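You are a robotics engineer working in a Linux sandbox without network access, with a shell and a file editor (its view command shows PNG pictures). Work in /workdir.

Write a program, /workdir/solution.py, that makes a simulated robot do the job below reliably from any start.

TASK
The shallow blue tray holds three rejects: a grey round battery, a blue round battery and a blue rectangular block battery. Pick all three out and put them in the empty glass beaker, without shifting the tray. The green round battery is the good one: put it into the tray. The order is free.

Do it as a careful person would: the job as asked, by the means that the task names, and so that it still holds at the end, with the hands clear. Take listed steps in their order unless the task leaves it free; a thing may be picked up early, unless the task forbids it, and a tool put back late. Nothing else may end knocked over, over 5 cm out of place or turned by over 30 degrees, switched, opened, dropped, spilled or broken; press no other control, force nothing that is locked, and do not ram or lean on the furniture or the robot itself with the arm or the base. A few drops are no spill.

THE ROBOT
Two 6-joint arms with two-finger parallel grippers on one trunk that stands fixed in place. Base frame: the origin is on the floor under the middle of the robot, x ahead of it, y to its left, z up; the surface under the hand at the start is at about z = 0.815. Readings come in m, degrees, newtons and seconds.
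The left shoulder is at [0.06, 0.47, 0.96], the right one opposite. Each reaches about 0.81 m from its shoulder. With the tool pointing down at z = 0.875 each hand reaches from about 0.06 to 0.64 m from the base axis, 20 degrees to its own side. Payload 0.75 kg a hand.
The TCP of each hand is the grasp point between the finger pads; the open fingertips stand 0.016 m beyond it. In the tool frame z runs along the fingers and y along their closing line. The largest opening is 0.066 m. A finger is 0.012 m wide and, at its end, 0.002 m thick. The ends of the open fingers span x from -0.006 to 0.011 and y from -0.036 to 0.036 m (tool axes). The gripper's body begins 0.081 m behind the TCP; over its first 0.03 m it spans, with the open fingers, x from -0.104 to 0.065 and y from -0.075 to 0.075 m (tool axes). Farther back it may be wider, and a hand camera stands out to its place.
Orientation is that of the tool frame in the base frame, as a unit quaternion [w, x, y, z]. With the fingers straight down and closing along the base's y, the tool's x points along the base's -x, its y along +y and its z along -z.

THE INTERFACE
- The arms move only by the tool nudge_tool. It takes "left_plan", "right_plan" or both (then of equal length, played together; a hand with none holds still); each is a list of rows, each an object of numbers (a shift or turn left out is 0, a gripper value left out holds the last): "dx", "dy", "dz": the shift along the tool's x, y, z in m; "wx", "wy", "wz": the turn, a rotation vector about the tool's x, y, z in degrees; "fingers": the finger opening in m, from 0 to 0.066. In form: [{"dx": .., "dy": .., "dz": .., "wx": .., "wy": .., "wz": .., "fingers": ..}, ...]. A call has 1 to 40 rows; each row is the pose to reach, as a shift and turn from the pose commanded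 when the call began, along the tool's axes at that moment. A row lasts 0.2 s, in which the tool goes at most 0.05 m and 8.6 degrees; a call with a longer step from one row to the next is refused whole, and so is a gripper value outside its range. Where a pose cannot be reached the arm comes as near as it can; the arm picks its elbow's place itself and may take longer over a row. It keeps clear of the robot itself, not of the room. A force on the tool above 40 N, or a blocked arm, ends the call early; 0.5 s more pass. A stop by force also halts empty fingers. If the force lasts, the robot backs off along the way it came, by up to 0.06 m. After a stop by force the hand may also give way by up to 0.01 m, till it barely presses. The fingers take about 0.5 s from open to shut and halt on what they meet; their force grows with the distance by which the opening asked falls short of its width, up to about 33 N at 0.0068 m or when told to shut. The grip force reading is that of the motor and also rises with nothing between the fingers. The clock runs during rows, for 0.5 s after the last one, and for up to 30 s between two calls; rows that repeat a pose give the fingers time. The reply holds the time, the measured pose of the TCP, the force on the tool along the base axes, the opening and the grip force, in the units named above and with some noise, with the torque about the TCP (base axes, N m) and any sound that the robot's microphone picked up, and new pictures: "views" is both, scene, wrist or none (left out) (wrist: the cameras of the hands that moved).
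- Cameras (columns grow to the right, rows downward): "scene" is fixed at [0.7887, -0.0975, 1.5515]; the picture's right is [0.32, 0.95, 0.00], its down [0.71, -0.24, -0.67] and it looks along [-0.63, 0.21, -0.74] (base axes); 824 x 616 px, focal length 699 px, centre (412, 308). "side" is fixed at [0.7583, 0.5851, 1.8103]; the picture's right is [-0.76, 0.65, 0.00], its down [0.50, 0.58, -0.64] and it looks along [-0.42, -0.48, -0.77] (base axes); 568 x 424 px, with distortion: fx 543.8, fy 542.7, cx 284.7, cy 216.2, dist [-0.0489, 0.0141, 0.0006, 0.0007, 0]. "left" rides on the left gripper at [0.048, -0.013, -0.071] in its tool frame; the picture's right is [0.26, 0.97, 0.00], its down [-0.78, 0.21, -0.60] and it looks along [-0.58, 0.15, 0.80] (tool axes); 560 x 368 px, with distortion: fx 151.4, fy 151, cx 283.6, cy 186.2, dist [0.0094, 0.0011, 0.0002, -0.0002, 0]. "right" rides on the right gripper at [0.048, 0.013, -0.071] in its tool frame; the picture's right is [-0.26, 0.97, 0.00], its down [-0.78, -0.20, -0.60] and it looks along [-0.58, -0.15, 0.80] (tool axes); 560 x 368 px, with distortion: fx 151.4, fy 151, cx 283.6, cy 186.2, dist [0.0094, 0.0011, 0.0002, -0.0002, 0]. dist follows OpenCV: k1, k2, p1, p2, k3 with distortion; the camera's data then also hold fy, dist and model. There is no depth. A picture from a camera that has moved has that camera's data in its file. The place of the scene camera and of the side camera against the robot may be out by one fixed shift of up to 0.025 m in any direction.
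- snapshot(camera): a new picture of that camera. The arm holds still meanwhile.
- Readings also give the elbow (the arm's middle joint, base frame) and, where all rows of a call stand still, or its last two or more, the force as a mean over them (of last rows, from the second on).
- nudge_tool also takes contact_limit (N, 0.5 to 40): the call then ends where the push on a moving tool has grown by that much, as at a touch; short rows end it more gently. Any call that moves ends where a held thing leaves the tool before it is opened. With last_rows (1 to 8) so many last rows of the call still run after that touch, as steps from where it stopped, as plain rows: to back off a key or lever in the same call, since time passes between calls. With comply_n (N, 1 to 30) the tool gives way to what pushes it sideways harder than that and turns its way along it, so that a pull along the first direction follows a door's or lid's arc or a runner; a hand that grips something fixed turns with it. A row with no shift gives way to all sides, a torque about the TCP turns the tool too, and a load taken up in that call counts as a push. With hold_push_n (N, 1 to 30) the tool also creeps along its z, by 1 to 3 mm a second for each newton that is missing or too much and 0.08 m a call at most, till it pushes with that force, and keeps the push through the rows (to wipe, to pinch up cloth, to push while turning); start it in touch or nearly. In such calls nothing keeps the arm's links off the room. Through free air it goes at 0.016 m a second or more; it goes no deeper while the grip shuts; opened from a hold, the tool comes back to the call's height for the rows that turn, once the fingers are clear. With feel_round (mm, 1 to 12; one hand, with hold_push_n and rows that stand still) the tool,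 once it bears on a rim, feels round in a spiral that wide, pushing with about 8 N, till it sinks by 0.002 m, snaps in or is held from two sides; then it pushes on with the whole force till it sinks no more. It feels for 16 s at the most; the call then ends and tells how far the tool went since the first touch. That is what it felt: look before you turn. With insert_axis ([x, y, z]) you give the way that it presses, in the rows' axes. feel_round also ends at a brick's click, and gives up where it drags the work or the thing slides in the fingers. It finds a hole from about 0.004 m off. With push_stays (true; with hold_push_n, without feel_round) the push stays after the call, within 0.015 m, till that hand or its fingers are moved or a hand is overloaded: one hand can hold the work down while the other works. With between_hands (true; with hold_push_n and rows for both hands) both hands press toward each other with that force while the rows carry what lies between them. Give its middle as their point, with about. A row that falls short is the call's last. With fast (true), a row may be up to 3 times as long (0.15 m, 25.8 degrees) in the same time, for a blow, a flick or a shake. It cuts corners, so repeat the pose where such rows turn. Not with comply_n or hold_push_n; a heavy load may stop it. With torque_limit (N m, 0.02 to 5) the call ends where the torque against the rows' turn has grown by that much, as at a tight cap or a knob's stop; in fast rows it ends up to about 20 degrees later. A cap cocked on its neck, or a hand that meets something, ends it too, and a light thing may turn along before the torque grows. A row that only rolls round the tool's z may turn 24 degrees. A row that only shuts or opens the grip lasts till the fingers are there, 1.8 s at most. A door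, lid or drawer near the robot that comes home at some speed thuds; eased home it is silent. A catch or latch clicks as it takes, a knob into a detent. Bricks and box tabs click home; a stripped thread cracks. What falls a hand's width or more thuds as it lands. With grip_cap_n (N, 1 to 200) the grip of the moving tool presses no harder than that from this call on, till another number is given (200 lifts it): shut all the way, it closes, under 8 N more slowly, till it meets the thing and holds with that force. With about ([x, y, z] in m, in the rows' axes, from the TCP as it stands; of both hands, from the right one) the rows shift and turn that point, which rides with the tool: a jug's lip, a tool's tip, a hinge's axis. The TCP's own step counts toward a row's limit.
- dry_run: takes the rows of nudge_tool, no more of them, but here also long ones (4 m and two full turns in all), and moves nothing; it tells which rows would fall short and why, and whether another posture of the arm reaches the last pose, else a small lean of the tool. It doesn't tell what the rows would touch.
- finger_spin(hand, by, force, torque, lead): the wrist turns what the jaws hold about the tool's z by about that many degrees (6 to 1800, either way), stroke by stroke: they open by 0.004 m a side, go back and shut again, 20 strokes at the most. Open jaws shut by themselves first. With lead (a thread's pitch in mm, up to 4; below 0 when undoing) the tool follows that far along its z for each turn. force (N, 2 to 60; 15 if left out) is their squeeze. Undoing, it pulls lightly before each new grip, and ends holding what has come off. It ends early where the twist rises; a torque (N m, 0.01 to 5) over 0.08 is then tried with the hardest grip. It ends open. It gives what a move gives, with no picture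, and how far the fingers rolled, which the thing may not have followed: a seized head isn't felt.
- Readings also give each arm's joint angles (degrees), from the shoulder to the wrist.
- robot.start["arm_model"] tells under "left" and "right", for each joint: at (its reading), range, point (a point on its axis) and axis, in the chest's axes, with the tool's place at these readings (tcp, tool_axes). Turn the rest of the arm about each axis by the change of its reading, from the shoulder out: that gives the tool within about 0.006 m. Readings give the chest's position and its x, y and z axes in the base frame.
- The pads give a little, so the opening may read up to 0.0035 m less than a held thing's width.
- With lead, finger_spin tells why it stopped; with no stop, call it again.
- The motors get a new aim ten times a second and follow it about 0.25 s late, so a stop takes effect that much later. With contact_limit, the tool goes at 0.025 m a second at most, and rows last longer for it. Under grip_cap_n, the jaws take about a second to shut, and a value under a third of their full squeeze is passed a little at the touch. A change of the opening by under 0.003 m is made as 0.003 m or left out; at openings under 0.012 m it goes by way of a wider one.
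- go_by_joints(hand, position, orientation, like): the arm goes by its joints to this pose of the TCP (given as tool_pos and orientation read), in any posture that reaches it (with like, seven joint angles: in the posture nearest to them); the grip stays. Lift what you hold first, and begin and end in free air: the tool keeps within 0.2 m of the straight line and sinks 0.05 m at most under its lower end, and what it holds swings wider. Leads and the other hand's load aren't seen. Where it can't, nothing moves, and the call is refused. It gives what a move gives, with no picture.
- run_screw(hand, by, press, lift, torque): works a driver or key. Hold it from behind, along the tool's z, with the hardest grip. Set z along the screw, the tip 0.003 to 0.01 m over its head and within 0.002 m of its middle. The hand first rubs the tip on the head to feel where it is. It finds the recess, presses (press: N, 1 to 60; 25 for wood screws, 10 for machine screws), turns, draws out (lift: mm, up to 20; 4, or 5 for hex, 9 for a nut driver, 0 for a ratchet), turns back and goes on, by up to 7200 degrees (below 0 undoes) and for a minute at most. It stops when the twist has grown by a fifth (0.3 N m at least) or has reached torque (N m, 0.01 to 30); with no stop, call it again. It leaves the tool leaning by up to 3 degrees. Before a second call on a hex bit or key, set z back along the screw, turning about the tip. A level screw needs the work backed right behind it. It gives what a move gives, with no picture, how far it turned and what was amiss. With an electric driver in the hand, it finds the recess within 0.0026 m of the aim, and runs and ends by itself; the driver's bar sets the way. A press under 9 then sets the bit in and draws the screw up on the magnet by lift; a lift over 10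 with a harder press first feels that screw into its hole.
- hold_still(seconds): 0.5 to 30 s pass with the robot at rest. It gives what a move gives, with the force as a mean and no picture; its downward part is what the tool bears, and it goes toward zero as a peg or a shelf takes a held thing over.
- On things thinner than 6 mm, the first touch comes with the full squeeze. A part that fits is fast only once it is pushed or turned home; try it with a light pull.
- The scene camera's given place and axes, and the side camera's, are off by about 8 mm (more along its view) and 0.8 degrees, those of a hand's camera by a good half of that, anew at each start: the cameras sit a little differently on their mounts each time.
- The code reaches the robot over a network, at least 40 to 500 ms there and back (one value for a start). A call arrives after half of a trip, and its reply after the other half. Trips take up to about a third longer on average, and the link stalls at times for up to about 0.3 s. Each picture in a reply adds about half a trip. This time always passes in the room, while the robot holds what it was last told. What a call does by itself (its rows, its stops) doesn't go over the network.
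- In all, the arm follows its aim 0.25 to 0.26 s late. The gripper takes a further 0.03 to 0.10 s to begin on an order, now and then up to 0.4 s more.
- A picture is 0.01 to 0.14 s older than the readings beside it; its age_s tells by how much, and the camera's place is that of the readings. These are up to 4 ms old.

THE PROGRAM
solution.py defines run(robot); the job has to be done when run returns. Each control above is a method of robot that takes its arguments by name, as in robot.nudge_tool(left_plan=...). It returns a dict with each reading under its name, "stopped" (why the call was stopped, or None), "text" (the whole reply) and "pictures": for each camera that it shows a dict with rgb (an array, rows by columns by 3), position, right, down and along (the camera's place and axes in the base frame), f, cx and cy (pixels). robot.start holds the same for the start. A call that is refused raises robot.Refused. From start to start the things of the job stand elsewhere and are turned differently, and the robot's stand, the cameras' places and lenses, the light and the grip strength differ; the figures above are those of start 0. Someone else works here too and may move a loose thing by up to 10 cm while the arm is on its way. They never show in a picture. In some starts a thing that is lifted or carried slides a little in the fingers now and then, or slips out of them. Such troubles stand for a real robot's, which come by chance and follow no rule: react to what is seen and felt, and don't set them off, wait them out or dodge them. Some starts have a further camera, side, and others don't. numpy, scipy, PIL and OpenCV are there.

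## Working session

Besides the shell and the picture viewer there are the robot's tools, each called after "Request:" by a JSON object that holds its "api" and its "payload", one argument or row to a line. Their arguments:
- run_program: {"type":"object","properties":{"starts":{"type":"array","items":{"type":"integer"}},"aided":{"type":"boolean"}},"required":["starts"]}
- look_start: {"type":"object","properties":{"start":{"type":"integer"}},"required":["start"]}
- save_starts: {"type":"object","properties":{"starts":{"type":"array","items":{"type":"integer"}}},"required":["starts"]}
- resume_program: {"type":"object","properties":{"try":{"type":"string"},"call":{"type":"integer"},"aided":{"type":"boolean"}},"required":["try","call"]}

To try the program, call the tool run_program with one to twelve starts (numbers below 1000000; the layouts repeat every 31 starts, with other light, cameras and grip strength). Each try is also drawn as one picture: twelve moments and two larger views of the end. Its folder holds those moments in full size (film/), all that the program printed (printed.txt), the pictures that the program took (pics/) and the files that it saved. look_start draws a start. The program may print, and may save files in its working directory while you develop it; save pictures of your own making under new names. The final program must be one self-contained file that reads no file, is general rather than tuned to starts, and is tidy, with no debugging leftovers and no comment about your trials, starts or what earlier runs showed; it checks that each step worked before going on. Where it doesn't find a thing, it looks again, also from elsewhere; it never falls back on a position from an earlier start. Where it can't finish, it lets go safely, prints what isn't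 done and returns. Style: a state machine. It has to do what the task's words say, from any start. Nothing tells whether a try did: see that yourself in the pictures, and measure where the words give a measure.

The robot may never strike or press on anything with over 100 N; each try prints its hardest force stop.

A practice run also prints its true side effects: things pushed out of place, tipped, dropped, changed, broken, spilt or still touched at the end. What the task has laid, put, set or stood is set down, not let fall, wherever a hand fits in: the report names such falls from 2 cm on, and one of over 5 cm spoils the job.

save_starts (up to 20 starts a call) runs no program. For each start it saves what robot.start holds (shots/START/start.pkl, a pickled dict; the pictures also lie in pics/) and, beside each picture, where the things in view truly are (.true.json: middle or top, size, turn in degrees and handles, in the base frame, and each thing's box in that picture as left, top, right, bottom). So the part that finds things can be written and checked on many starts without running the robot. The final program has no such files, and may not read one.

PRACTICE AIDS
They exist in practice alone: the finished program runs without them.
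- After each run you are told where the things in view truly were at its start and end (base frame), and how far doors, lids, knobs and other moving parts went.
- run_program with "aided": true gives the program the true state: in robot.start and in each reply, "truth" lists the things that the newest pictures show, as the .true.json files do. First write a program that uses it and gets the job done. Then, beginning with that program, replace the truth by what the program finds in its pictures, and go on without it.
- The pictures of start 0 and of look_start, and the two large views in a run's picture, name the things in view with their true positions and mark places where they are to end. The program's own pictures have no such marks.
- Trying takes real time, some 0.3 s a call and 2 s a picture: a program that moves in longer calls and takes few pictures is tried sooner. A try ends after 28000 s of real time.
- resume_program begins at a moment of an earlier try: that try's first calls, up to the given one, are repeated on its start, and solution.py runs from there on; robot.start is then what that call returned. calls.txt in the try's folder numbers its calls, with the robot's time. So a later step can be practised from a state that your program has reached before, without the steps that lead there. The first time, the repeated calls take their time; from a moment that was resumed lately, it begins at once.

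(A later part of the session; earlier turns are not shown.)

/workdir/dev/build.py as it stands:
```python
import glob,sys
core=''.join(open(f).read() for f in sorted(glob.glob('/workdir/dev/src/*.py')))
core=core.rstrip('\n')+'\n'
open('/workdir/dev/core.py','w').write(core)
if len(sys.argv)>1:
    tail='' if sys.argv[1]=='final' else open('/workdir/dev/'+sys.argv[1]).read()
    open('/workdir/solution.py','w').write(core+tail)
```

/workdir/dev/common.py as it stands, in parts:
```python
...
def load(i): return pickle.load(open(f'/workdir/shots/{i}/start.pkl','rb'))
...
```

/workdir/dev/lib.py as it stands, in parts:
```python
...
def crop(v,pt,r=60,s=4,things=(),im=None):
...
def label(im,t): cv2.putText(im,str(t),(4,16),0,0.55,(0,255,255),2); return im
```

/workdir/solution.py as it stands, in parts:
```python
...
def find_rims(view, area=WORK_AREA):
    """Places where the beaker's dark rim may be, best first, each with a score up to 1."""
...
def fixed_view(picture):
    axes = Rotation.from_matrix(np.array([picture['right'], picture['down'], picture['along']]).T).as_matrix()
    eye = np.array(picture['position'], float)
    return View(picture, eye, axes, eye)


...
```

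```bash
cd /workdir/dev; cat src/d_arm.py src/e_plan.py
```

```text
# ---------------------------------------------------------------- the arms

SHOULDER = 1
CRUISE = TABLE + 0.165
JOINT_LOW = np.array([-170, -95, 10, -110, 15, -165]) * DEG
JOINT_HIGH = np.array([170, 66, 170, 110, 120, 165]) * DEG
USUAL_LAG = np.array([[-0.12, -2.2, -0.8, -0.15, -0.18, -0.2], [0.12, -0.4, -0.15, 0.12, 0.18, 0.15]]) * DEG
LAG_RANGE = np.array([0.6, 2.5, 1.2, 0.6, 0.9, 0.8]) * DEG
GRIP_FORCE = 60
LAST_BIT = 0.012


def stretch(height):
    """How far from the shoulder the wrist may go at that height above it.

    Only work near the table gets the full reach: in a nearly straight arm, friction reads as a large force.
    """
    return np.interp(height, [0.11, 0.21], [0.592, 0.572])


class Interrupted(Exception):
    """A move ended before its last row."""


class Arm:
    """One arm. Poses are those of the real hand: the readings, corrected by what its camera has shown.

    A joint stops short of its aim by friction and sag. That lag is kept for either way of turning,
    measured anew after each move and added to the next aim.
    """

    def __init__(self, robot, name):
        self.robot, self.name = robot, name
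        model, chest = robot.start['arm_model'][name], np.array(robot.start['chest position'])
        points = np.array(model['point'])
        upper = points[3] - points[1]
        self.base = chest + points[1]
        self.upper, self.fore, self.hand = length(np.array([upper, points[5] - points[3], model['tcp'] - points[5]]))
        self.crook = np.arctan2(upper @ np.cross(model['axis'][1], Z), upper[2]) - model['at'][1] * DEG
        self.mount = nominal_mount(name)
        self.skew = np.zeros(3)
        self.lag = USUAL_LAG.copy()
        self.rising = np.zeros(6, int)
        self.held = None
        self.parked = False
        self.note(robot.start)
        self.aim = self.q.copy()

    def forward(self, q):
        upper, fore = q[1] + self.crook, q[1] + q[2]
        wrist = (self.upper * np.array([np.sin(upper), 0, np.cos(upper)])
                 + self.fore * np.array([np.sin(fore), 0, np.cos(fore)]))
        waist = about(Z, q[0])
        axes = waist @ about(Y, fore) @ Rotation.from_euler('ZYZ', q[3:]).as_matrix()
        return self.base + waist @ wrist + self.hand * axes[:, 2], axes

    def inverse(self, position, axes):
        wrist = position - self.hand * axes[..., 2] - self.base
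        span = length(wrist)
        waist = np.arctan2(wrist[..., 1], wrist[..., 0])
        polar = np.arccos(wrist[..., 2] / span)
        excess = self.upper ** 2 - self.fore ** 2
        shoulder = polar - np.arccos(np.clip((span ** 2 + excess) / (2 * self.upper * span), -1, 1)) - self.crook
        fore = polar + np.arccos(np.clip((span ** 2 - excess) / (2 * self.fore * span), -1, 1))
        rest = about(Y, -fore) @ about(Z, -waist) @ axes
        return np.stack([waist, shoulder, fore - shoulder, np.arctan2(rest[..., 1, 2], rest[..., 0, 2]),
                         np.arccos(np.clip(rest[..., 2, 2], -1, 1)), np.arctan2(rest[..., 2, 1], -rest[..., 2, 0])], -1)

    @property
    def tilt(self):
        return turn([self.skew[1], self.skew[2], 0])

    def pose(self, q=None):
        position, axes = self.forward(self.q if q is None else q)
        return position + self.skew[0] * Z, self.tilt @ axes

    def tip(self, q=None):
        position, axes = self.pose(q)
        return position + axes @ TIP

    @property
    def radius(self):
        return length((self.tip() - self.base)[:2])

    def joints(self, position, axes):
        return self.inverse(position - self.skew[0] * Z, self.tilt.T @ axes)

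    def to_wrist(self, position, axes):
        return position - self.skew[0] * Z - self.hand * axes[..., 2] @ self.tilt - self.base

    def within_reach(self, position, axes):
        """The position, drawn level toward the shoulder as far as it takes to reach it."""
        wrist = self.to_wrist(position, axes)
        level = wrist * [1, 1, 0]
        beyond = length(level) - np.sqrt(np.maximum(stretch(wrist[..., 2]) ** 2 - wrist[..., 2] ** 2, 0))
        return position - unit(level) * np.maximum(beyond, 0)[..., None]

    def strain(self, position, axes):
        """A cost for poses near the end of the reach or of a joint's range; infinite beyond."""
        q, wrist = self.joints(position, axes), self.to_wrist(position, axes)
        span = length(wrist)
        room = np.minimum(q - JOINT_LOW, JOINT_HIGH - q)
        cost = (np.maximum(span - 0.57, 0) / 0.012) ** 2
        cost += np.sum(np.maximum(1 - room[..., 3:] / (20 * DEG), 0) ** 2, -1)
        possible = (span < stretch(wrist[..., 2]) - 0.002) & (room.min(-1) > 0)
        return np.where(possible, cost + (q[..., 5] / (150 * DEG)) ** 2, np.inf)

    def with_fixed_elbow(self, q, position, axes):
        """Joints near q that put the fingertips where that pose has them; the tool may lean a little."""
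        free = [0, 1, 3, 4, 5]

        def miss(joints):
            return np.r_[position + axes @ TIP - self.tip(joints), 0.005 * turn_vector(axes @ self.pose(joints)[1].T)]

        q = q.copy()
        for _ in range(4):
            error = miss(q)
            slopes = np.stack([(error - miss(q + 1e-5 * np.eye(6)[k])) / 1e-5 for k in free], 1)
            q[free] += np.linalg.lstsq(slopes, error, rcond=None)[0]
        return q

    def note(self, reply):
        w, x, y, z = reply[self.name + '_orientation']
        self.q = self.inverse(np.array(reply[self.name + '_tool_pos']), Rotation.from_quat([x, y, z, w]).as_matrix())
        self.opening = reply[self.name + '_grip_width']
        self.reply = reply

    def send(self, aims, **options):
        """Play aims, given as joint angles, as rows of nudge_tool."""
        fingers = {'fingers': float(options.pop('fingers'))} if 'fingers' in options else {}
        self.parked = False
        for first in range(0, len(aims), 40):
            start, start_axes = self.forward(self.aim)
            rows = []
            for aim in aims[first:first + 40]:
                position, axes = self.forward(aim)
                values = np.r_[(position - start) @ start_axes, turn_vector(start_axes.T @ axes) / DEG]
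                rows.append(dict(zip(('dx', 'dy', 'dz', 'wx', 'wy', 'wz'), map(float, values)), **fingers))
            self.note(self.robot.nudge_tool(**{self.name + '_plan': rows}, **options))
            self.aim = aim
            if self.reply['stopped']:
                raise Interrupted(self.reply['stopped'])

    def follow(self, path, **options):
        """Bring the joints themselves along the path, and come to rest."""
        aims, aim, last = [], self.aim, self.q
        for q in path:
            moves = np.abs(q - last) > 0.03 * DEG
            self.rising = np.where(moves, q > last, self.rising)
            last = np.where(moves, q, last)
            following = np.where(moves, q + self.lag[self.rising, range(6)], aim)
            count = self.rows_between(aim, following, 0.045, 8 * DEG)
            aims += list(np.linspace(aim, following, count + 1)[1:])
            aim = following
        self.send(aims + [aim] * 2, **options)
        self.lag[self.rising, range(6)] = self.aim - self.q
        self.lag = np.clip(self.lag, USUAL_LAG - LAG_RANGE, USUAL_LAG + LAG_RANGE)

    def rows_between(self, a, b, shift, angle):
        (start, start_axes), (end, end_axes) = self.forward(a), self.forward(b)
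        turned = max(length(turn_vector(start_axes.T @ end_axes)), np.abs(b - a).max() / 2)
        return int(max(length(end - start) / shift, turned / angle)) + 1

    def column(self, q):
        """Joints on the way from q straight up to cruising height."""
        position, axes = self.pose(q)
        rise = CRUISE - self.tip(q)[2]
        steps = np.linspace(0, rise, int(rise / 0.02) + 2) if rise > 0.003 else [0]
        return [self.joints(self.within_reach(position + step * Z, axes), axes) for step in steps]

    def crossing(self, a, b):
        """Joints on a straight way from a to b that starts and ends softly."""
        start, end = self.pose(a)[0], self.pose(b)[0]
        path = []
        for phase in np.linspace(0, np.pi, self.rows_between(a, b, 0.022, 4.5 * DEG) + 2)[1:]:
            share = (1 - np.cos(phase)) / 2
            axes = self.pose(a + share * (b - a))[1]
            path.append(self.joints(self.within_reach(start + share * (end - start), axes), axes))
        return path

    def travel(self, position, axes, **options):
        """Go up, across above everything of the job, and down to the pose. The fingers move only once they are up."""
        up = self.column(self.q)
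        if len(up) > 1:
            self.follow(up[1:])
        if self.tip(self.aim - USUAL_LAG[self.rising, range(6)])[2] > self.tip()[2] + 0.008:
            self.restate(self.aim)
        self.lag = USUAL_LAG.copy()
        down = self.column(self.joints(self.within_reach(position, axes), axes))[::-1]
        self.follow(self.crossing(self.q, down[0]) + down[1:], **options)

    def restate(self, aim):
        """Give the aim outright. Rows only count from the last aim, which the robot changes when it gives way."""
        position, axes = self.forward(aim)
        x, y, z, w = Rotation.from_matrix(axes).as_quat().tolist()
        self.note(self.robot.go_by_joints(hand=self.name, position=position.tolist(), orientation=[w, x, y, z],
                                          like=self.reply[self.name + '_joint angles']))
        self.aim = aim
        self.rising = (self.aim - self.q > USUAL_LAG.mean(0)).astype(int)

    def creep(self, position, axes, rise, **options):
        """A short, exact move to that far above the pose, from where sink() leads to it.

        The elbow keeps still, so that its play stays out of it.
        """
        arc = min(rise, LAST_BIT)
        goal = self.with_fixed_elbow(self.q, position + (rise - arc) * Z, axes)
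        goal[SHOULDER] -= arc / self.radius
        self.follow(np.linspace(self.q, goal, self.rows_between(self.q, goal, 0.005, 2 * DEG) + 1)[1:], **options)

    def line_up(self, position, axes):
        """Whether the shoulder alone would bring the fingertips to that pose; if not, turn the other joints to suit."""
        goal = self.with_fixed_elbow(self.q, position, axes)
        goal[SHOULDER] = self.q[SHOULDER]
        if length(self.tip(goal) - self.tip()) < 0.0022:
            return True
        self.follow([goal])
        return False

    def sink(self, height):
        """Lower the fingertips to that height by the shoulder alone, in steps that make up for its sticking.

        Returns how far above it they have ended, which is more than a little only if they stand on something.
        """
        down = np.eye(6)[SHOULDER] / self.radius
        aim = self.aim.copy()
        aim[SHOULDER] = max(aim[SHOULDER], self.q[SHOULDER] + self.lag[1, SHOULDER])
        left, owed = self.tip()[2] - height, 0
        while left > 0.0016:
            if owed > 1.2 * DEG * self.radius:
                self.send([aim - owed * down] * 2)
                break
            step = max(left - owed - 0.005, 0.0015)
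            aim = aim + step * down
            self.send([aim] * 2)
            sunk = left - (self.tip()[2] - height)
            left, owed = left - sunk, max(owed + step - sunk, 0)
        return left

    def settle(self, height):
        """Like sink(), but if the shoulder has jumped too far, the fingertips are brought back up."""
        left = self.sink(height)
        for _ in range(4):
            if left > -0.001:
                break
            self.lag[1, SHOULDER] += left / self.radius / 2
            self.lift_off(-0.001 - left, 0.25 * DEG)
            left = self.sink(height + 0.0004) + 0.0004
        return left

    def lift_off(self, rise=0.003, step=0.7 * DEG):
        """Start upward by the shoulder alone, so that nothing is dragged while its friction turns round."""
        height, aim = self.tip()[2] + rise, self.aim.copy()
        aim[SHOULDER] = min(aim[SHOULDER], self.q[SHOULDER] + 0.8 * self.lag[0, SHOULDER])
        for _ in np.arange(0, 4 * DEG, step):
            aim = aim - step * np.eye(6)[SHOULDER]
            self.send(list(np.linspace(self.aim, aim, 4)[1:]))
            if self.tip()[2] > height:
                break
        self.rising[SHOULDER] = 0
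        self.lag[0, SHOULDER] = self.aim[SHOULDER] - self.q[SHOULDER]

    def set_fingers(self, opening, rows=4):
        self.send([self.aim] * rows, fingers=np.clip(opening, 0, MAX_OPENING), grip_cap_n=GRIP_FORCE)

    def look(self):
        """The view of the hand's camera, without what the fingers hide."""
        picture = (self.reply.get('pictures') or {}).get(self.name) or self.picture()
        position, axes = self.pose()
        view = View(picture, position + axes @ self.mount[0], axes @ self.mount[1], position)
        hide_fingers(view, position, axes, self.opening)
        return view

    def picture(self):
        return self.robot.snapshot(camera=self.name)['pictures'][self.name]

    def adjust(self, view, skew):
        view.correct(skew)
        self.skew = self.skew + skew

    @property
    def rest_place(self):
        return np.array([0.28, 0.9 * self.base[1], TABLE + 0.27])

    @property
    def open_if_empty(self):
        return {'fingers': MAX_OPENING} if self.held is None else {}

    def park(self):
        if not self.parked:
            self.travel(self.rest_place, DOWN, **self.open_if_empty)
            self.parked = True

    def regain(self):
        """Get clear of the table and give the arm a known aim, when its aim is not known."""
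        position, axes = self.pose()
        if position[2] < CRUISE:
            lifted = self.within_reach(np.r_[position[:2], CRUISE + 0.04], axes)
            rows = [dict(zip(('dx', 'dy', 'dz'), map(float, share * (lifted - position) @ axes)))
                    for share in np.linspace(0, 1, 11)[1:]]
            self.note(self.robot.nudge_tool(**{self.name + '_plan': rows}))
            position, axes = self.pose()
        self.restate(self.joints(self.within_reach(position + 0.03 * Z, axes), axes))


# ---------------------------------------------------------------- choosing poses

BODY = (((-0.039, -0.075, -0.112), (0.030, 0.075, -0.076)),
        ((0.030, -0.026, -0.100), (0.066, 0.026, -0.072)),
        ((-0.105, -0.027, -0.145), (-0.039, 0.027, -0.100)),
        ((-0.030, -0.030, -0.230), (0.030, 0.030, -0.112)))
TRAY_CLEARANCE = 0.0033
SET_DOWN_GAP = 0.0045
DEEPEST_PINCH = 0.020


@dataclass
class Plan:
    arm: Arm
    position: np.ndarray
    axes: np.ndarray
    opening: float
    cost: float


def tool_axes(heading, pitch, roll):
    """Tool down and closing across the heading, its tip swung along the heading, then rolled about it."""
    return about(Z, heading) @ about(X, roll) @ about(Y, -pitch) @ DOWN


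def box_skin(low, high):
    ticks = [np.linspace(a, b, int((b - a) / 0.02) + 2) for a, b in zip(low, high)]
    points = combinations(*ticks)
    return points[(np.isclose(points, low) | np.isclose(points, high)).any(1)]


BODY_POINTS = np.vstack([box_skin(*box) for box in BODY])


def finger_points(opening):
    heights = 0.016 - np.array([0, 3, 6, 10, 14, 18, 22, 27, 33, 40, 48, 57, 66, 82]) / 1000
    table = np.array(FINGER)[::-1]
    sections = np.array([np.interp(heights, table[:, 0], column) for column in table.T]).T
    return np.vstack([finger_corners(opening, side, sections) for side in (-1, 1)])


def tip_corners(opening):
    return np.vstack([finger_corners(opening, side, FINGER[:1]) for side in (-1, 1)])


def lowest(points, axes):
    """How high above the TCP the lowest of these points of the tool is."""
    return (axes[..., 2, :] @ points.T).min(-1)


def crowding(gap, wanted):
    """A cost for a gap narrower than wanted; infinite where hardly any is left."""
    return np.where(gap < 0.25 * wanted, np.inf, 10 * np.maximum(1 - gap / wanted, 0) ** 2)


def best_plan(arm, positions, axes, costs, opening, things, spot, held=None, slack=0):
    """The cheapest pose at the spot that the arm can come down to without touching the things.

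    With some slack, the fingertips may brush past the low ones.
    """
    costs = costs + arm.strain(positions, axes)
    order = np.argsort(costs)[:np.isfinite(costs).sum()]
    slim = finger_points(opening)
    if held is not None:
        slim = np.vstack([slim, held.world(held.corners())])
    points = np.vstack([slim, BODY_POINTS])
    best = None
    for first in range(0, len(order), 32):
        batch = order[first:first + 32]
        if best is not None and costs[batch[0]] >= best.cost:
            break
        turned = points @ axes[batch].transpose(0, 2, 1)
        cloud = np.stack([arm.within_reach(positions[batch] + rise * Z, axes[batch])[:, None] + turned
                          for rise in (0, 0.04, 0.08)], 1)
        total = costs[batch] + crowding(cloud[:, 0, len(slim):, 2].min(1) - TABLE, 0.05)
        for thing in things:
            within = thing.surrounds(spot)
            if thing.shape == 'beaker' and not within:
                total += crowding(thing.distance(cloud, within).min((1, 2)), 0.025)
            elif length(thing.centre - positions[batch[0]]) < 0.2:
                wanted = 0.009 if within and held is not None else 0.004
                total += crowding(thing.distance(cloud[:, 0], within).min(1) + slack, wanted + slack)
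        k = total.argmin()
        if total[k] < (np.inf if best is None else best.cost):
            best = Plan(arm, positions[batch[k]], axes[batch[k]], opening, total[k])
    return best


def pinches(battery, widest):
    """Headings along which the battery can be pinched, each with its width."""
    across = [(axis, half) for axis, half in zip(battery.axes.T, battery.half)
              if abs(axis[2]) < 0.5 and 2 * half < widest]
    return [(np.arctan2(-side * axis[0], side * axis[1]), 2 * half) for axis, half in across for side in (1, -1)]


def grasp_position(battery, axes, opening):
    """Where the TCP goes so that the pads meet the battery's middle, or its upper part if it is tall."""
    low = max(battery.bottom + TRAY_CLEARANCE * battery.on_tray_floor, battery.top - DEEPEST_PINCH)
    height = low - lowest(tip_corners(opening - 0.007), axes)
    tip = axes @ TIP
    back = (max(battery.centre[2], low + 0.008 * (battery.shape == 'block')) - height - tip[..., 2]) / axes[..., 2, 2]
    position = battery.centre - tip - axes[..., 2] * back[..., None]
    position[..., 2] = height
    return position


def centred_grasp(arm, battery, axes, costs, opening, things):
    """The best grasp with one of these tool axes that leaves room all round."""
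    return best_plan(arm, grasp_position(battery, axes, opening), axes, costs, opening, things, battery.centre)


def shifted_grasp(arm, battery, axes, costs, opening, things):
    """The same for a battery close to something: the grasp may be off its middle or less deep, and brush past."""
    spare_depth = min(2 * battery.half_height - TRAY_CLEARANCE, DEEPEST_PINCH) - 0.009
    options = combinations([0, -3, 3], [0, -2, 2, -3.5, 3.5, -5, 5], [0, 0.5, 1] if battery.shape == 'block' else [0])
    across = unit(axes[0, :, 1] * [1, 1, 0])
    shifts = options @ np.array([0.001 * np.cross(across, Z), 0.001 * across, spare_depth * Z])
    positions = grasp_position(battery, axes, opening)[:, None] + shifts
    costs = costs[:, None] + np.sum((options / [4, 3, 1]) ** 2, 1)
    return best_plan(arm, positions.reshape(-1, 3), np.repeat(axes, len(shifts), axis=0), costs.ravel(), opening,
                     things, battery.centre, slack=0.005)


def plan_grasp(arm, battery, pitch, things):
    round_one = battery.shape == 'cell'
    options = combinations(np.arange(-15, 16, 5), np.arange(-15, 16, 7.5))
    costs = np.sum((options / ([8, 10] if round_one else [5, 7])) ** 2, 1) + (pitch / (28 * DEG)) ** 2
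    roll, twist = options.T * DEG
    return cheapest(centred_grasp(arm, battery, tool_axes(heading + twist, pitch, roll), costs + 50 * width,
                                  width + (0.013 if round_one and battery.on_tray_floor else 0.020), things)
                    for heading, width in pinches(battery, 0.03))


def plan_tight_grasp(arm, battery, pitch, things):
    """A grasp with the fingers opened only a little, if need be by the battery's ends."""
    step_between_tips = np.linspace(-0.005, 0.005, 9)
    costs = (step_between_tips / 0.0035) ** 2 + (pitch / (28 * DEG)) ** 2
    return cheapest(shifted_grasp(arm, battery, tool_axes(heading, pitch, np.arcsin(step_between_tips / width)),
                                  costs + 30 * width, width + 0.009, things)
                    for heading, width in pinches(battery, MAX_OPENING))


def cheapest(plans):
    return min(filter(None, plans), key=lambda plan: plan.cost, default=None)


def as_held(battery, position, axes):
    """The battery in the tool frame once the fingers, closing at that pose, have squared and centred it."""
    held = battery.seen_from(position, axes)
    if held.shape == 'cell' and abs(held.axes[1, 0]) < 0.5:
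        along = unit(held.axes[:, 0] * [1, 0, 1])
        squared = np.array([along, Y, np.cross(along, Y)]).T
    else:
        across = held.axes[:, np.abs(held.axes[1]).argmax()]
        squared = turn(np.cross(across * np.sign(across[1]), Y)) @ held.axes
    return held.at(held.centre * [1, 0, 1], squared)


def width_of(held):
    return 2 * np.abs(held.axes[1]) @ held.half


def plan_drop(arm, held, beaker, things):
    """A pose that holds the battery as deep in the beaker as there is room for."""
    heading, pitch, roll, depth = combinations(np.arange(0, 360, 20) * DEG, np.arange(-40, 41, 10) * DEG,
                                               np.arange(-30, 31, 10) * DEG, [0.028, 0.022, 0.016, 0.010, 0.004]).T
    axes = tool_axes(heading, pitch, roll)
    positions = np.r_[beaker.centre[:2], beaker.top] - depth[:, None] * Z - axes @ held.centre
    turned = arm.joints(positions, axes)[:, 5] - arm.q[5]
    costs = ((pitch / (35 * DEG)) ** 2 + (roll / (20 * DEG)) ** 2 + ((0.028 - depth) / 0.014) ** 2
             + (turned / (150 * DEG)) ** 2)
    return best_plan(arm, positions, axes, costs, width_of(held) + 0.006, things, beaker.centre, held)


def set_down_position(held, axes, spot):
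    """Where the TCP goes so that battery and fingertips end just above the spot."""
    points = np.vstack([tip_corners(width_of(held) + 0.006), held.world(held.corners())])
    position = spot - axes @ held.centre
    position[..., 2] = spot[..., 2] + SET_DOWN_GAP - lowest(points, axes)
    return position


def plan_set_down(arm, held, spots, spot_costs, things):
    """A pose that lays the battery level on one of the spots."""
    by_its_sleeve = held.shape == 'cell' and abs(held.axes[1, 0]) < 0.5
    along = held.axes[:, 0 if by_its_sleeve else np.abs(held.axes[0]).argmax()]
    heading, slant, roll, index = combinations(np.arange(0, 360, 15) * DEG, np.array([-8, 0, 8]) * DEG,
                                               np.arange(-16, 17, 8) * DEG, range(len(spots))).T
    index = index.astype(int)
    axes = tool_axes(heading, np.arctan(-along[2] / along[0]) + slant, roll)
    costs = (slant / (5 * DEG)) ** 2 + (roll / (10 * DEG)) ** 2 + spot_costs[index]
    return best_plan(arm, set_down_position(held, axes, spots[index]), axes, costs, width_of(held) + 0.006,
                     things, spots[0], held)


def others(world, name):
    return [thing for thing in world.values() if thing.name != name]


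def plan_delivery(arm, held, world):
    things = others(world, held.name)
    if held.name != GOOD:
        return plan_drop(arm, held, world['beaker'], things)
    tray = world['tray']
    spots = combinations([-0.008, 0, 0.008], [-0.03, -0.015, 0, 0.015, 0.03], [TRAY_FLOOR - tray.half[2]])
    return plan_set_down(arm, held, tray.world(spots), (length(spots[:, :2]) / 0.03) ** 2, things)


def plan_move(arms, battery, world, deliver, tight):
    """The best grasp of the battery from which it can also be delivered; its cost covers both."""
    things = others(world, battery.name)
    planner, step = (plan_tight_grasp, 12) if tight else (plan_grasp, 6)
    grasps = [planner(arm, battery, pitch, things) for arm in arms for pitch in np.arange(-48, 49, step) * DEG]
    best = None
    for grasp in sorted(filter(None, grasps), key=lambda plan: plan.cost):
        if best is not None and grasp.cost >= best.cost:
            break
        delivery = deliver(grasp.arm, as_held(battery, grasp.position, grasp.axes), world)
        if delivery is not None:
            best = cheapest([best, replace(grasp, cost=grasp.cost + delivery.cost)])
    return best


def plan_look(arms, point, way):
    """A pose, at cruising height or above, that looks about that way and has the point clear of the fingers."""
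    heading, pitch, roll = combinations(np.arange(-90, 91, 15) * DEG, np.arange(-20, 61, 10) * DEG,
                                        np.arange(-20, 21, 10) * DEG).T
    axes = tool_axes(heading, pitch, roll)
    sight = axes @ unit(np.array([-0.1, 0, 1]))
    eyes = point - sight * np.maximum(0.2, (CRUISE + 0.09 - point[2]) / -sight[:, 2])[:, None]
    costs = (length(sight - way) / (20 * DEG)) ** 2 + (roll / (20 * DEG)) ** 2
    return cheapest(best_plan(arm, eyes - axes @ arm.mount[0], axes, costs + 0.3 * arm.parked, MAX_OPENING, [], point)
                    for arm in arms)
```

```bash
cd /workdir/dev; cat src/f_job.py; cat tail.py; cat lib.py
```

```text
# ---------------------------------------------------------------- the job

HOVER = 0.06
MOST_SETBACKS = 14
MOST_HEIGHT_ERROR = 0.010
MOST_SHORTFALL = 0.009
SWEEP = np.vstack([np.zeros(3), circle(0.18, 6)])

# How far the hand's height and tilt may be off when it first looks at a shape, and on a further look close by.
FIRST_LOOK = {'tray': (0.008, 3 * DEG, 3 * DEG), 'beaker': (0.005, 0.5 * DEG, 0.5 * DEG),
              'cell': (0.005, 0, 0), 'block': (0.005, 0, 0)}
FURTHER_LOOK = {'tray': (0.0005, 0.2 * DEG, 0.2 * DEG), 'beaker': (0.002, 0.2 * DEG, 0.2 * DEG),
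                'cell': (0.002, 0, 0), 'block': (0.002, 0, 0)}
LEAST_SCORE = {'tray': 0.25, 'beaker': 0.25, 'cell': 0.35, 'block': 0.35}


class State(Enum):
    PREPARE = auto()
    SURVEY = auto()
    CHOOSE = auto()
    APPROACH = auto()
    GRASP = auto()
    CARRY = auto()
    RELEASE = auto()
    VERIFY = auto()
    RECOVER = auto()
    FINISH = auto()
    DONE = auto()


class Job:
    """Each state is a method that does its step, checks it and returns the next state."""

    def __init__(self, robot):
        self.robot = robot
        self.arms = [Arm(robot, 'left'), Arm(robot, 'right')]
        self.world = {}
        self.to_do = list(BATTERIES)
        self.given_up = {}
        self.overviews = {}
        self.first_overviews = {}
        self.beaker_floor = None
        self.battery = None
        self.place = None
        self.plan = None
        self.replanned = False
        self.setbacks = 0

    def run(self):
        state = State.PREPARE
        while state is not State.DONE:
            try:
                state = getattr(self, state.name.lower())()
            except (Interrupted, self.robot.Refused) as trouble:
                state = self.setback(f'{state.name.lower()} was cut short: {trouble}', State.RECOVER)
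        for name, reason in self.given_up.items():
            print(f'Not done: the {name} is not in its place ({reason}).')
        if not self.given_up and not self.to_do:
            print('Done: the three rejects are in the beaker and the green battery is in the tray.')

    def setback(self, what, state=State.SURVEY):
        """Something is not as thought, so nothing that was seen before is trusted any more."""
        print(f'Setback: {what}')
        self.world.clear()
        return self.again(state, 1)

    def again(self, state, weight=0.25):
        """Go back to that state, unless the job has gone back too often."""
        self.setbacks += weight
        if self.setbacks <= MOST_SETBACKS:
            return state
        self.give_up(self.to_do, 'too many setbacks')
        if self.setbacks > MOST_SETBACKS + 3:
            return State.DONE
        return state if state is State.RECOVER else State.FINISH

    def give_up(self, names, reason):
        self.given_up.update(dict.fromkeys(names, reason))
        self.to_do = [name for name in self.to_do if name not in self.given_up]

    @property
    def due(self):
        """The batteries whose turn it is: the rejects first, so that the good one finds room in the tray."""
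        return [name for name in self.to_do if name != GOOD] or self.to_do[:]

    # ------------------------------------------------------------ states

    def prepare(self):
        for arm in self.arms:
            self.arm = arm
            arm.regain()
            arm.travel(arm.rest_place, DOWN, fingers=MAX_OPENING)
            pictures = [self.robot.start['pictures'][arm.name], arm.picture()]
            eye, axes, share = calibrate_mount(pictures, arm.name)
            if share < 0.7:
                arm.travel(arm.rest_place + [0.05, -0.3 * arm.base[1], -0.07], about(Y, 15 * DEG) @ DOWN)
                eye, axes, share = calibrate_mount(pictures + [arm.picture()], arm.name)
            arm.mount = eye, axes
            arm.park()
        return State.SURVEY

    def survey(self):
        """Find whatever is needed next and has no known place."""
        for arm in self.arms:
            arm.park()
        self.overviews = {name: fixed_view(self.robot.snapshot(camera=name)['pictures'][name])
                          for name in self.robot.start['pictures'] if name not in ('left', 'right')}
        self.first_overviews = self.first_overviews or self.overviews
        for name in ('tray', 'beaker'):
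            if name not in self.world and not self.seek(name):
                self.give_up(self.to_do, f'the {name} was not found')
                return State.FINISH
        for view in self.overviews.values():
            align(view, self.world['tray'])
        if self.arm.held is not None:
            return State.CARRY
        for name in self.due:
            if name not in self.world and not self.seek(name):
                if name != GOOD and self.beaker_has_gained():
                    self.to_do.remove(name)
                else:
                    self.give_up([name], 'it was not found')
        return State.CHOOSE

    def choose(self):
        if GOOD in self.to_do and GOOD in self.world and self.in_tray(self.world[GOOD]):
            self.to_do.remove(GOOD)
        if not self.to_do:
            return State.FINISH
        if any(name not in self.world for name in ('tray', 'beaker', *self.due)):
            return State.SURVEY
        self.battery, self.plan = self.plan_pick(self.arms, self.due)
        if self.plan is None:
            self.give_up(self.due, 'no hand can get at it')
            return State.CHOOSE
        self.use(self.plan.arm)
        self.replanned = False
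        return State.APPROACH

    def approach(self):
        """Hover over the battery and see whether the planned grasp still suits it."""
        arm, plan, expected = self.arm, self.plan, self.world[self.battery]
        arm.travel(plan.position + HOVER * Z, plan.axes, fingers=plan.opening, views='wrist')
        if not self.sight_battery(FIRST_LOOK, 0.02):
            return self.lost(self.battery)
        if self.beaker_has_moved():
            return self.lost('beaker')
        battery = self.world[self.battery]
        axes = about(Z, yaw_change(expected, battery))[None] @ plan.axes
        fit = shifted_grasp if self.replanned else centred_grasp
        self.plan = fit(arm, battery, axes, np.zeros(1), plan.opening, others(self.world, battery.name))
        if self.plan is None:
            self.plan, self.replanned = self.plan_pick([arm], [battery.name])[1], True
        if self.plan is None:
            return self.again(State.CHOOSE)
        suits = self.plan.opening == plan.opening and self.hovers_over(self.plan)
        return State.GRASP if suits else self.again(State.APPROACH)

    def grasp(self):
        arm, opening = self.arm, self.plan.opening
        offset = self.plan.position - grasp_position(self.world[self.battery], self.plan.axes, opening)

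        def target(axes):
            return grasp_position(self.world[self.battery], axes, opening) + offset

        in_tray = self.world[self.battery].on_tray_floor
        shortfall = self.close_in(target, lambda: self.sight_battery(FURTHER_LOOK, 0.004), (0.028, LAST_BIT), in_tray)
        if shortfall > MOST_SHORTFALL:
            arm.lift_off()
            return self.lost(self.battery)
        held = as_held(self.world[self.battery], *arm.pose())
        arm.set_fingers(0, rows=7)
        if not grips(arm, held):
            arm.set_fingers(opening)
            arm.lift_off()
            self.to_do.sort(key=lambda name: name == self.battery)
            return self.setback(f'the fingers missed the {self.battery}')
        arm.held = held
        del self.world[self.battery]
        arm.lift_off()
        return State.CARRY

    def carry(self):
        """Bring the battery over its place and see whether the planned release still suits."""
        arm = self.arm
        self.place = 'tray' if self.battery == GOOD else 'beaker'
        self.plan = plan_delivery(arm, arm.held, self.world)
        if self.plan is None:
            self.place, self.plan = None, self.plan_relay(arm, arm.held, self.world)
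            if self.plan is None:
                self.give_up(self.to_do, f'no place was found for the {self.battery}')
                return State.FINISH
        plan, place = self.plan, self.world.get(self.place)
        arm.travel(plan.position + self.hover_height() * Z, plan.axes, views='wrist')
        if not grips(arm, arm.held):
            return self.setback(f'the {self.battery} has slipped out', State.RECOVER)
        if not self.sight_place(FIRST_LOOK, 0.025):
            return self.lost(self.place)
        if place is not None:
            self.plan = replace(plan, position=plan.position + self.world[self.place].centre - place.centre)
        return State.RELEASE if self.hovers_over(self.plan) else self.again(State.CARRY)

    def release(self):
        arm, plan = self.arm, self.plan
        spot = plan.position + plan.axes @ arm.held.centre
        if self.place is not None:
            spot = self.world[self.place].local(spot)

        def target(axes):
            middle = spot if self.place is None else self.world[self.place].world(spot)
            if self.place == 'beaker':
                return middle - axes @ arm.held.centre
            return set_down_position(arm.held, axes, np.r_[middle[:2], surface_under(middle, self.world.get('tray'))])

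        rise, spare = 0.03, MOST_SHORTFALL
        if self.place == 'beaker':
            # What lies in the beaker may stop the hand early. That will do if the battery is well inside by then.
            depth = self.world['beaker'].top - arm.held.carried_by(plan.position, plan.axes).bottom
            rise, spare = self.hover_height() - 0.025, max(depth - 0.015, spare)
        if self.close_in(target, lambda: self.sight_place(FURTHER_LOOK, 0.008), [rise], self.place == 'tray') > spare:
            arm.lift_off()
            return self.lost(self.place)
        if not grips(arm, arm.held):
            return self.setback(f'the {self.battery} has slipped out', State.RECOVER)
        laid, arm.held = arm.held.carried_by(*arm.pose()), None
        arm.set_fingers(plan.opening)
        arm.lift_off()
        if self.place != 'beaker':
            self.world[self.battery] = standing(laid, self.world.get('tray'))
        return State.VERIFY

    def verify(self):
        """See from above that the battery is where it was let go."""
        if self.place == 'beaker':
            if not self.beaker_has_gained():
                return self.setback(f'the {self.battery} does not show in the beaker')
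            self.to_do.remove(self.battery)
            return State.CHOOSE
        laid = self.world.pop(self.battery)
        self.look_for(self.place or self.battery, laid.centre, [laid.centre])
        return self.again(State.CHOOSE)

    def recover(self):
        arm = self.arm
        arm.regain()
        arm.parked = False
        if arm.held is not None and not grips(arm, arm.held):
            arm.held = None
        return State.SURVEY if self.to_do else State.FINISH

    def finish(self):
        """Lay down anything still held and take both hands away."""
        arm = self.arm
        if arm.held is not None:
            plan = self.plan_relay(arm, arm.held, self.world)
            if plan is not None:
                arm.travel(plan.position + 0.03 * Z, plan.axes)
                arm.creep(plan.position, plan.axes, LAST_BIT)
                arm.sink((plan.position + plan.axes @ TIP)[2])
                arm.held = None
                arm.set_fingers(plan.opening)
                arm.lift_off()
        for arm in self.arms:
            arm.park()
        return State.DONE

    # ------------------------------------------------------------ moving

    def use(self, arm):
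        for other in self.arms:
            if other is not arm:
                other.park()
        self.arm = arm

    def hover_height(self):
        """How far above the release pose the hand and its load are well clear of their place."""
        if self.place != 'beaker':
            return HOVER
        held = self.arm.held
        points = np.vstack([tip_corners(self.plan.opening), held.world(held.corners())])
        return self.world['beaker'].top + 0.035 - self.plan.position[2] - lowest(points, self.plan.axes)

    def hovers_over(self, plan):
        position, axes = self.arm.pose()
        wanted = self.arm.within_reach(np.r_[plan.position[:2], position[2]], plan.axes)
        return length(wanted - position) < 0.014 and length(turn_vector(axes.T @ plan.axes)) < 9 * DEG

    def close_in(self, target, sight, rises, in_tray):
        """Come down to target(axes), looking again at each of the rises above it.

        Returns how far the hand falls short: infinitely, if it broke off because the way was not as seen before.
        In the tray the hand must not end too low, or its fingers would drag the tray along.
        """
        arm, axes = self.arm, self.plan.axes
        for rise in rises:
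            arm.creep(target(axes), axes, rise, views='wrist')
            if not sight():
                return np.inf
        if rises[-1] > LAST_BIT:
            arm.creep(target(axes), axes, LAST_BIT)
        for _ in range(2):
            axes = arm.pose()[1]
            if arm.line_up(target(axes), axes):
                break
        lower = arm.settle if in_tray else arm.sink
        return lower((target(axes) + axes @ TIP)[2])

    def plan_pick(self, arms, names):
        """One of the batteries and its grasp: to take it straight to its place, if possible, and with room to spare."""
        for deliver, tight in ((plan_delivery, False), (self.plan_relay, False), (self.plan_relay, True)):
            for name in names:
                plan = plan_move(arms, self.world[name], self.world, deliver, tight)
                if plan is not None:
                    return name, plan
        return None, None

    def plan_relay(self, arm, held, world):
        """Lay the battery on bare table where both hands can reach it."""
        spots = combinations(np.arange(0.28, 0.53, 0.04), np.arange(-0.2, 0.21, 0.04), [TABLE])
        spots = spots[np.any([is_bare(view, spots) for view in self.overviews.values()], axis=0)]
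        costs = (np.max([length(spots - each.base) for each in self.arms], axis=0) / 0.2) ** 2
        order = np.argsort(costs)[:12]
        return plan_set_down(arm, held, spots[order], costs[order], others(world, held.name)) if len(spots) else None

    # ------------------------------------------------------------ looking

    def lost(self, name):
        return self.setback(f'the {name} is no longer where it was')

    def beaker_has_moved(self):
        """Whether a fixed camera clearly shows the beaker elsewhere than it did in the survey."""
        for name, old in self.overviews.items():
            new = View(self.robot.snapshot(camera=name)['pictures'][name], old.eye, old.axes, old.pivot)
            (before, sure), (now, surer) = (relocate(view, self.world['beaker'], 0.12) for view in (old, new))
            if min(sure, surer) > 0.45 and length(now.centre - before.centre) > 0.025:
                return True
        return False

    def in_tray(self, thing):
        return 'tray' in self.world and self.world['tray'].surrounds(thing.centre)

    def view(self):
        """The working hand's view, without what its fingers and its load hide."""
        arm, view = self.arm, self.arm.look()
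        if arm.held is not None:
            load = arm.held.carried_by(*arm.pose())
            view.hide(load.world(load.corners()), 3)
        return view

    def accept(self, view, thing, score, looks):
        """Fit the thing exactly. If it fits, note its pose and what that tells about the hand's."""
        battery = thing.shape in ('cell', 'block')
        if score < LEAST_SCORE[thing.shape] * (0.5 if battery and looks is FURTHER_LOOK else 1):
            return False
        # In the tray its rim tells the hand's height better. A battery that tells an unlikely one is propped up.
        spread = np.zeros(3) if battery and self.in_tray(thing) else looks[thing.shape]
        fitted, skew, share = refine(view, thing, spread)
        if battery and abs(self.arm.skew[0] + skew[0]) > max(MOST_HEIGHT_ERROR, abs(self.arm.skew[0])):
            fitted, skew, share = refine(view, thing, np.zeros(3))
        if share < (0.25 if battery else 0.55):
            # Between the fingers a battery's edges may not show; if its colour does, the noted pose stands.
            return battery and looks is FURTHER_LOOK and score > 0.3
        self.arm.adjust(view, skew)
        if thing.shape == 'tray' and 'tray' in self.world:
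            old = self.world['tray']
            spin = about(Z, yaw_change(old, fitted))
            for name, item in self.world.items():
                if name in BATTERIES and self.in_tray(item):
                    self.world[name] = item.at(fitted.centre + spin @ (item.centre - old.centre), spin @ item.axes)
        self.world[thing.name] = standing(fitted, self.world.get('tray')) if battery else fitted
        return True

    def sight(self, view, name, looks, radius):
        """Update a thing that should be within radius of its noted place; False if it is not there."""
        thing = self.world[name]
        if name == 'tray':
            shifted, score = (thing, 1) if looks is FURTHER_LOOK else relocate(view, thing, radius)
            better = max((thing, shifted), key=lambda guess: refine(view, guess, looks['tray'])[2])
            return self.accept(view, better, score, looks)
        if name in self.to_do and looks is FIRST_LOOK:
            found = locate(view, MODELS[name], self.world.get('tray'), [(thing.centre, radius)])
            # In doubt, it still lies on the same side.
            merits = [clarity(view, battery, score) + 0.06 * np.isclose(battery.half_height, thing.half_height)
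                      for battery, score in found]
            return self.accept(view, *found[np.argmax(merits)], looks)
        return self.accept(view, *relocate(view, thing, radius), looks)

    def sight_battery(self, looks, radius):
        view = self.view()
        if self.in_tray(self.world[self.battery]):
            if not self.sight(view, 'tray', looks, radius) and looks is FIRST_LOOK:
                return False
            radius = min(radius, 0.012)
        return self.sight(view, self.battery, looks, radius)

    def sight_place(self, looks, radius):
        view = self.view()
        return self.place is None or self.sight(view, self.place, looks, radius)

    def look_at(self, point, slant=0):
        """The view of a hand from above the point; None if no hand gets there.

        A slanted look comes from another side after each setback.
        """
        way = about(Z, 2.4 * self.setbacks) @ about(Y, slant) @ -Z
        plan = plan_look(self.arms if self.arm.held is None else [self.arm], point, way)
        if plan is None:
            return None
        self.use(plan.arm)
        self.arm.travel(plan.position, plan.axes, views='wrist', **self.arm.open_if_empty)
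        return self.view()

    def look_for(self, name, point, hints):
        """Look from above the point for the thing, anywhere in the picture."""
        model = MODELS[name]
        view = self.look_at(np.r_[point[:2], TABLE + 2 * model.half[2]], 22 * DEG * (self.setbacks >= 2))
        if view is None:
            return False
        if name not in BATTERIES:
            found = [entry for entry in candidates(view, model) if entry[1] > 0.4]
        else:
            if self.world['tray'].side_distance(point) > 0.03 or not self.sight(view, 'tray', FIRST_LOOK, 0.025):
                view.hide(self.world['tray'].world(self.world['tray'].corners()), 0)
            self.hide_known(view, name)
            found = clear_batteries(view, model, self.world['tray'], hints)
        seen = any(self.accept(view, thing, score, FIRST_LOOK) for thing, score in found[:2])
        if seen and name == 'tray':
            self.list_tray(view)
        if seen and name == 'beaker' and self.beaker_floor is None:
            self.beaker_floor = beaker_floor(view, self.world[name])
        return seen

    def hide_known(self, view, name):
        """Leave out the things that could be taken for the named battery."""
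        if name in BATTERIES:
            for thing in others(self.world, name):
                if thing.shape != 'tray':
                    view.hide(thing.world(thing.corners()), 0)

    def list_tray(self, view):
        """Note the batteries that lie in the tray."""
        tray = self.world['tray']
        view.clear *= tray_area(view, tray)
        wanted = [MODELS[name] for name in self.to_do if name != getattr(self.arm.held, 'name', None)]
        for colour in ('blue', 'green', 'grey'):
            for battery, score in read_tray(view, [model for model in wanted if model.colour == colour], tray)[0]:
                if self.accept(view, battery, score, FIRST_LOOK):
                    view.hide(battery.world(battery.corners()), 0)

    def hints(self, name):
        """Where the fixed cameras suggest the thing. A reject is in the tray, or where something has changed."""
        tray, found = self.world.get('tray'), []
        for camera, overview in self.overviews.items():
            view = copy.deepcopy(overview)
            self.hide_known(view, name)
            if name in REJECTS:
                view.clear *= view.differs_from(self.first_overviews[camera]) | tray_area(view, tray)
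            found += [(clarity(view, thing, score), thing.centre)
                      for thing, score in candidates(view, MODELS[name], tray) if score > LEAST_SCORE[thing.shape]]
        points = []
        for _, centre in sorted(found, key=lambda entry: -entry[0]):
            if all(length(centre - point) > 0.05 for point in points):
                points.append(centre)
        return points[:3]

    def seek(self, name):
        """Look for the thing where there are hints of it, and then all round the tray."""
        middle = self.world['tray'].centre if 'tray' in self.world else np.r_[np.mean(WORK_AREA, axis=1), TABLE]
        hints = self.hints(name)
        return any(self.look_for(name, point, hints) for point in (*hints, *(middle + SWEEP)))

    def beaker_has_gained(self):
        """Whether something has come to lie in the beaker since the last look into it."""
        beaker = self.world['beaker']
        view = self.look_at(beaker.centre + beaker.half[2] * Z)
        if view is None or not self.sight(view, 'beaker', FIRST_LOOK, 0.05):
            return False
        before, self.beaker_floor = self.beaker_floor, beaker_floor(view, self.world['beaker'])
        return has_gained(before, self.beaker_floor)


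def grips(arm, held):
    return -0.0045 < arm.opening - width_of(held) < 0.004


def yaw_change(before, after):
    """The smallest turn about the vertical that lays one pose of a symmetric thing on the other."""
    k = np.abs(before.axes[2]).argmin() if before.shape == 'block' else 0
    a, b = before.axes[:, k], after.axes[:, k]
    return (np.arctan2(np.cross(a, b)[2], a @ b) + np.pi / 2) % np.pi - np.pi / 2


def fixed_view(picture):
    axes = Rotation.from_matrix(np.array([picture['right'], picture['down'], picture['along']]).T).as_matrix()
    eye = np.array(picture['position'], float)
    return View(picture, eye, axes, eye)


def align(view, tray):
    """Shift a fixed camera so that it sees the tray where the hand's camera does."""
    seen, score = relocate(view, tray, 0.06)
    if score > 0.3:
        view.eye = view.eye + tray.centre - seen.centre


def run(robot):
    Job(robot).run()


# ======== dev logging (not in the final program)
import pickle as _pk, time as _tm, traceback as _tb
_LOG, _TXT = [], []
class _Spy:
    def __init__(s, r): s._r = r; s.start = r.start; s.Refused = r.Refused; _LOG.append(('start', r.start, None)); s.t = 0
    def __getattr__(s, n):
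        f = getattr(s._r, n)
        def call(**k):
            r = f(**k); s.t = r.get('t', s.t); _LOG.append((n, r, {a: b for a, b in k.items() if not a.endswith('plan')})); return r
        return call
def _say(*a): _TXT.append(f'[{len(_LOG)-1}] ' + ' '.join(map(str, a)))
def _mm(v): return np.round(np.asarray(v) * 1000, 1)
def _wrap(owner, name, after):
    f = getattr(owner, name) if not isinstance(owner, dict) else owner[name]
    def g(*a, **k):
        r = f(*a, **k); after(r, *a, **k); return r
    if isinstance(owner, dict): owner[name] = g
    else: setattr(owner, name, g)
def _yaw(t): return round(float(np.degrees(np.arctan2(t.axes[1, 0], t.axes[0, 0]))), 1)
def _truth(name):
    for _, r, _k in _LOG[::-1]:
        t = r.get('truth')
        if t:
            t = t.get('things', t) if isinstance(t, dict) else t
            return [x for x in t if 'centre' in x and name in x['name']]
    return []
for _s in State:
    if _s is not State.DONE:
        _wrap(Job, _s.name.lower(), lambda r, j, _s=_s: _say('==', _s.name, '->', r.name, j.arm.name, j.battery, 't', round(j.robot.t), 'w', j.arm.opening,
              '' if _s.name not in ('CHOOSE', 'CARRY') or not j.plan else f'cost {j.plan.cost:.1f} lean {np.degrees(np.arccos(min(1,-j.plan.axes[2,2]))):.0f} roll {np.degrees(np.arcsin(j.plan.axes[2,1])):.0f}',
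              '' if _s.name not in ('GRASP', 'RELEASE', 'VERIFY') else [(x['name'][:7], x['centre']) for n in ('tray', 'beaker') for x in _truth(n)]))
_wrap(globals(), 'refine', lambda r, v, t, sp: _say('  refine', t.name, _mm(r[0].centre), _yaw(r[0]), 'moved', _mm(r[0].centre - t.centre)[:2], 'skew', np.round(r[1] * [1000, 57.3, 57.3], 1), 'share', round(r[2], 2)))
_wrap(Job, 'accept', lambda r, j, v, t, sc, l: _say('  accept', t.name, round(float(sc), 2), r, 'armskew', np.round(j.arm.skew * [1000, 57.3, 57.3], 1)))
_wrap(globals(), 'calibrate_mount', lambda r, p, h: _say('  mount', h, _mm(r[0] - nominal_mount(h)[0]), round(r[2], 2)))
_wrap(Arm, 'creep', lambda r, a, p, ax, rise, **k: _say('  creep', rise, 'off', _mm(a.tip() - p - ax @ TIP), 'lean', round(float(np.degrees(length(turn_vector(ax.T @ a.pose()[1])))), 1), 'lag', np.round((a.aim - a.q) / DEG, 2), a.rising))
_LAST = []
_wrap(Arm, 'line_up', lambda r, a, p, ax: (_LAST.append(p + ax @ TIP), _say('  line_up', r, 'off', _mm(a.tip() - p - ax @ TIP), 'lag', np.round((a.aim - a.q) / DEG, 2), a.rising)))
_wrap(Arm, 'sink', lambda r, a, h: _say('  sink left', _mm(r), 'off', _mm(a.tip() - _LAST[-1]) if _LAST else None, 'lag', np.round(a.lag[:, 1] / DEG, 2), 'STUCK' if r > 0.0016 else ''))
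_wrap(Arm, 'settle', lambda r, a, h: _say('  settled', _mm(r)))
_wrap(Arm, 'travel', lambda r, a, p, ax, **k: _say('  travel', a.name, _mm(p).round(), 'miss', _mm(a.pose()[0] - p), 'lag', np.round((a.aim - a.q) / DEG, 2), a.rising))
_wrap(Arm, 'lift_off', lambda r, a, *k: _say('  lift lag', np.round((a.aim - a.q) / DEG, 2), k, _mm(a.tip() - _LAST[-1]) if k else ''))
_wrap(Arm, 'restate', lambda r, a, aim: _say('  restate', a.name, np.round((a.aim - a.q) / DEG, 2)))
_LOOKS = []
_wrap(Job, 'view', lambda r, j: _LOOKS.append((len(_LOG) - 1, j.arm.name, j.arm.mount, j.arm.skew.copy(), j.arm.pose(), j.arm.opening,
      {n: (t.centre, t.axes) for n, t in j.world.items()}, None if j.arm.held is None else (j.arm.held.name, j.arm.held.centre, j.arm.held.axes))))
_print = print
def print(*a): _say('PRINT', *a); _print(*a)
_run = run
def run(robot):
    np.set_printoptions(suppress=True, linewidth=200)
    spy = _Spy(robot)
    try: _run(spy)
    except Exception: print(_tb.format_exc())
    open('trace.txt', 'w').write('\n'.join(_TXT) + '\n'); _pk.dump(_LOG, open('log.pkl', 'wb')); _pk.dump(_LOOKS, open('looks.pkl', 'wb'))
from common import *; import core as C
np.set_printoptions(suppress=True,precision=1,linewidth=200)
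def looks(run): return pickle.load(open(glob.glob(f'/workdir/runs/{run}*/looks.pkl')[0],'rb'))
def tr(r):
    t=r['truth']; t=t.get('things',t) if isinstance(t,dict) else t
    return [x for x in t if 'centre' in x]
def mkview(log,L):
    idx,hand,mount,skew,(pos,ax),opening,world,held=L
    v=C.View(log[idx][1]['pictures'][hand],pos+ax@mount[0],ax@mount[1],pos); C.hide_fingers(v,pos,ax,opening); return v
def img(v,s=1): 
    im=(np.clip(v.rgb[:,:,::-1]*0.85,0,1)**0.8*255).astype(np.uint8)
    return cv2.resize(im,None,fx=s,fy=s,interpolation=cv2.INTER_CUBIC) if s!=1 else im.copy()
def crop(v,pt,r=60,s=4,things=(),im=None):
    u=v.pixels(np.array(pt)[None])[0].round().astype(int)
    M=np.array([[s,0,(r-u[0])*s],[0,s,(r-u[1])*s]],float)
    im=cv2.warpAffine(img(v) if im is None else im,M,(2*r*s,2*r*s),flags=cv2.INTER_CUBIC)
    for t,c in things:
        for p in v.pixels(t.outline(v.eye,48)[0]):
            q=M@np.r_[p,1]
            if abs(q).max()<5000: cv2.circle(im,(int(q[0]*8),int(q[1]*8)),8,c,-1,cv2.LINE_AA,3)
    return im
def ev(v,c): return cv2.cvtColor(((v.evidence(c)*v.clear+1)*127).astype(np.uint8),cv2.COLOR_GRAY2BGR)
def label(im,t): cv2.putText(im,str(t),(4,16),0,0.55,(0,255,255),2); return im
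```

```bash
cd /workdir/dev; cat > t33.py <<'EOF'
# all looks into the beaker from above of some runs: python t33.py 032_start138 ...
from lib import *
import json,os
from multiprocessing import Pool
def one(d):
    out=[]
    for f in sorted(glob.glob(d+'/pics/*_left.png')+glob.glob(d+'/pics/*_right.png')):
        j=json.load(open(f[:-4]+'.json')); j['rgb']=cv2.imread(f)[:,:,::-1]
        if j['position'][2]<1.06: continue
        v=C.fixed_view(j); e=v.eye
        b,s=C.find_rims(v,[(e[0]-0.07,e[0]+0.07),(e[1]-0.07,e[1]+0.07)])[0]
        if s>0.45:
            out.append(label(crop(v,b.centre-[0,0,0.02],r=33,s=4),d.split('start')[1]+' '+os.path.basename(f)[:3]))
    out=out[-6:]
    while len(out)<6: out.append(np.zeros((264,264,3),np.uint8))
    return np.hstack(out)
ds=sorted(sum((glob.glob(f'/workdir/runs/{a}*') for a in sys.argv[1:]),[]))
with Pool(2) as p: ims=p.map(one,ds)
cv2.imwrite('/workdir/out/a.jpg',np.vstack(ims))
EOF
python t33.py 032_start138 032_start140 032_start143; python build.py final; cd ..; python -c "import solution"; grep -n -E "truth|pickle|open\(|import " solution.py; wc solution.py; md5sum solution.py
```

```text
7:import copy
8:import itertools
9:from dataclasses import dataclass, replace
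10:from enum import Enum, auto
12:import cv2
13:import numpy as np
14:from scipy.ndimage import gaussian_filter1d
15:from scipy.spatial.transform import Rotation
 1693  9309 78670 solution.py
3e41d2b9407a624cb9ec8144f8d2a4cb  solution.py
```

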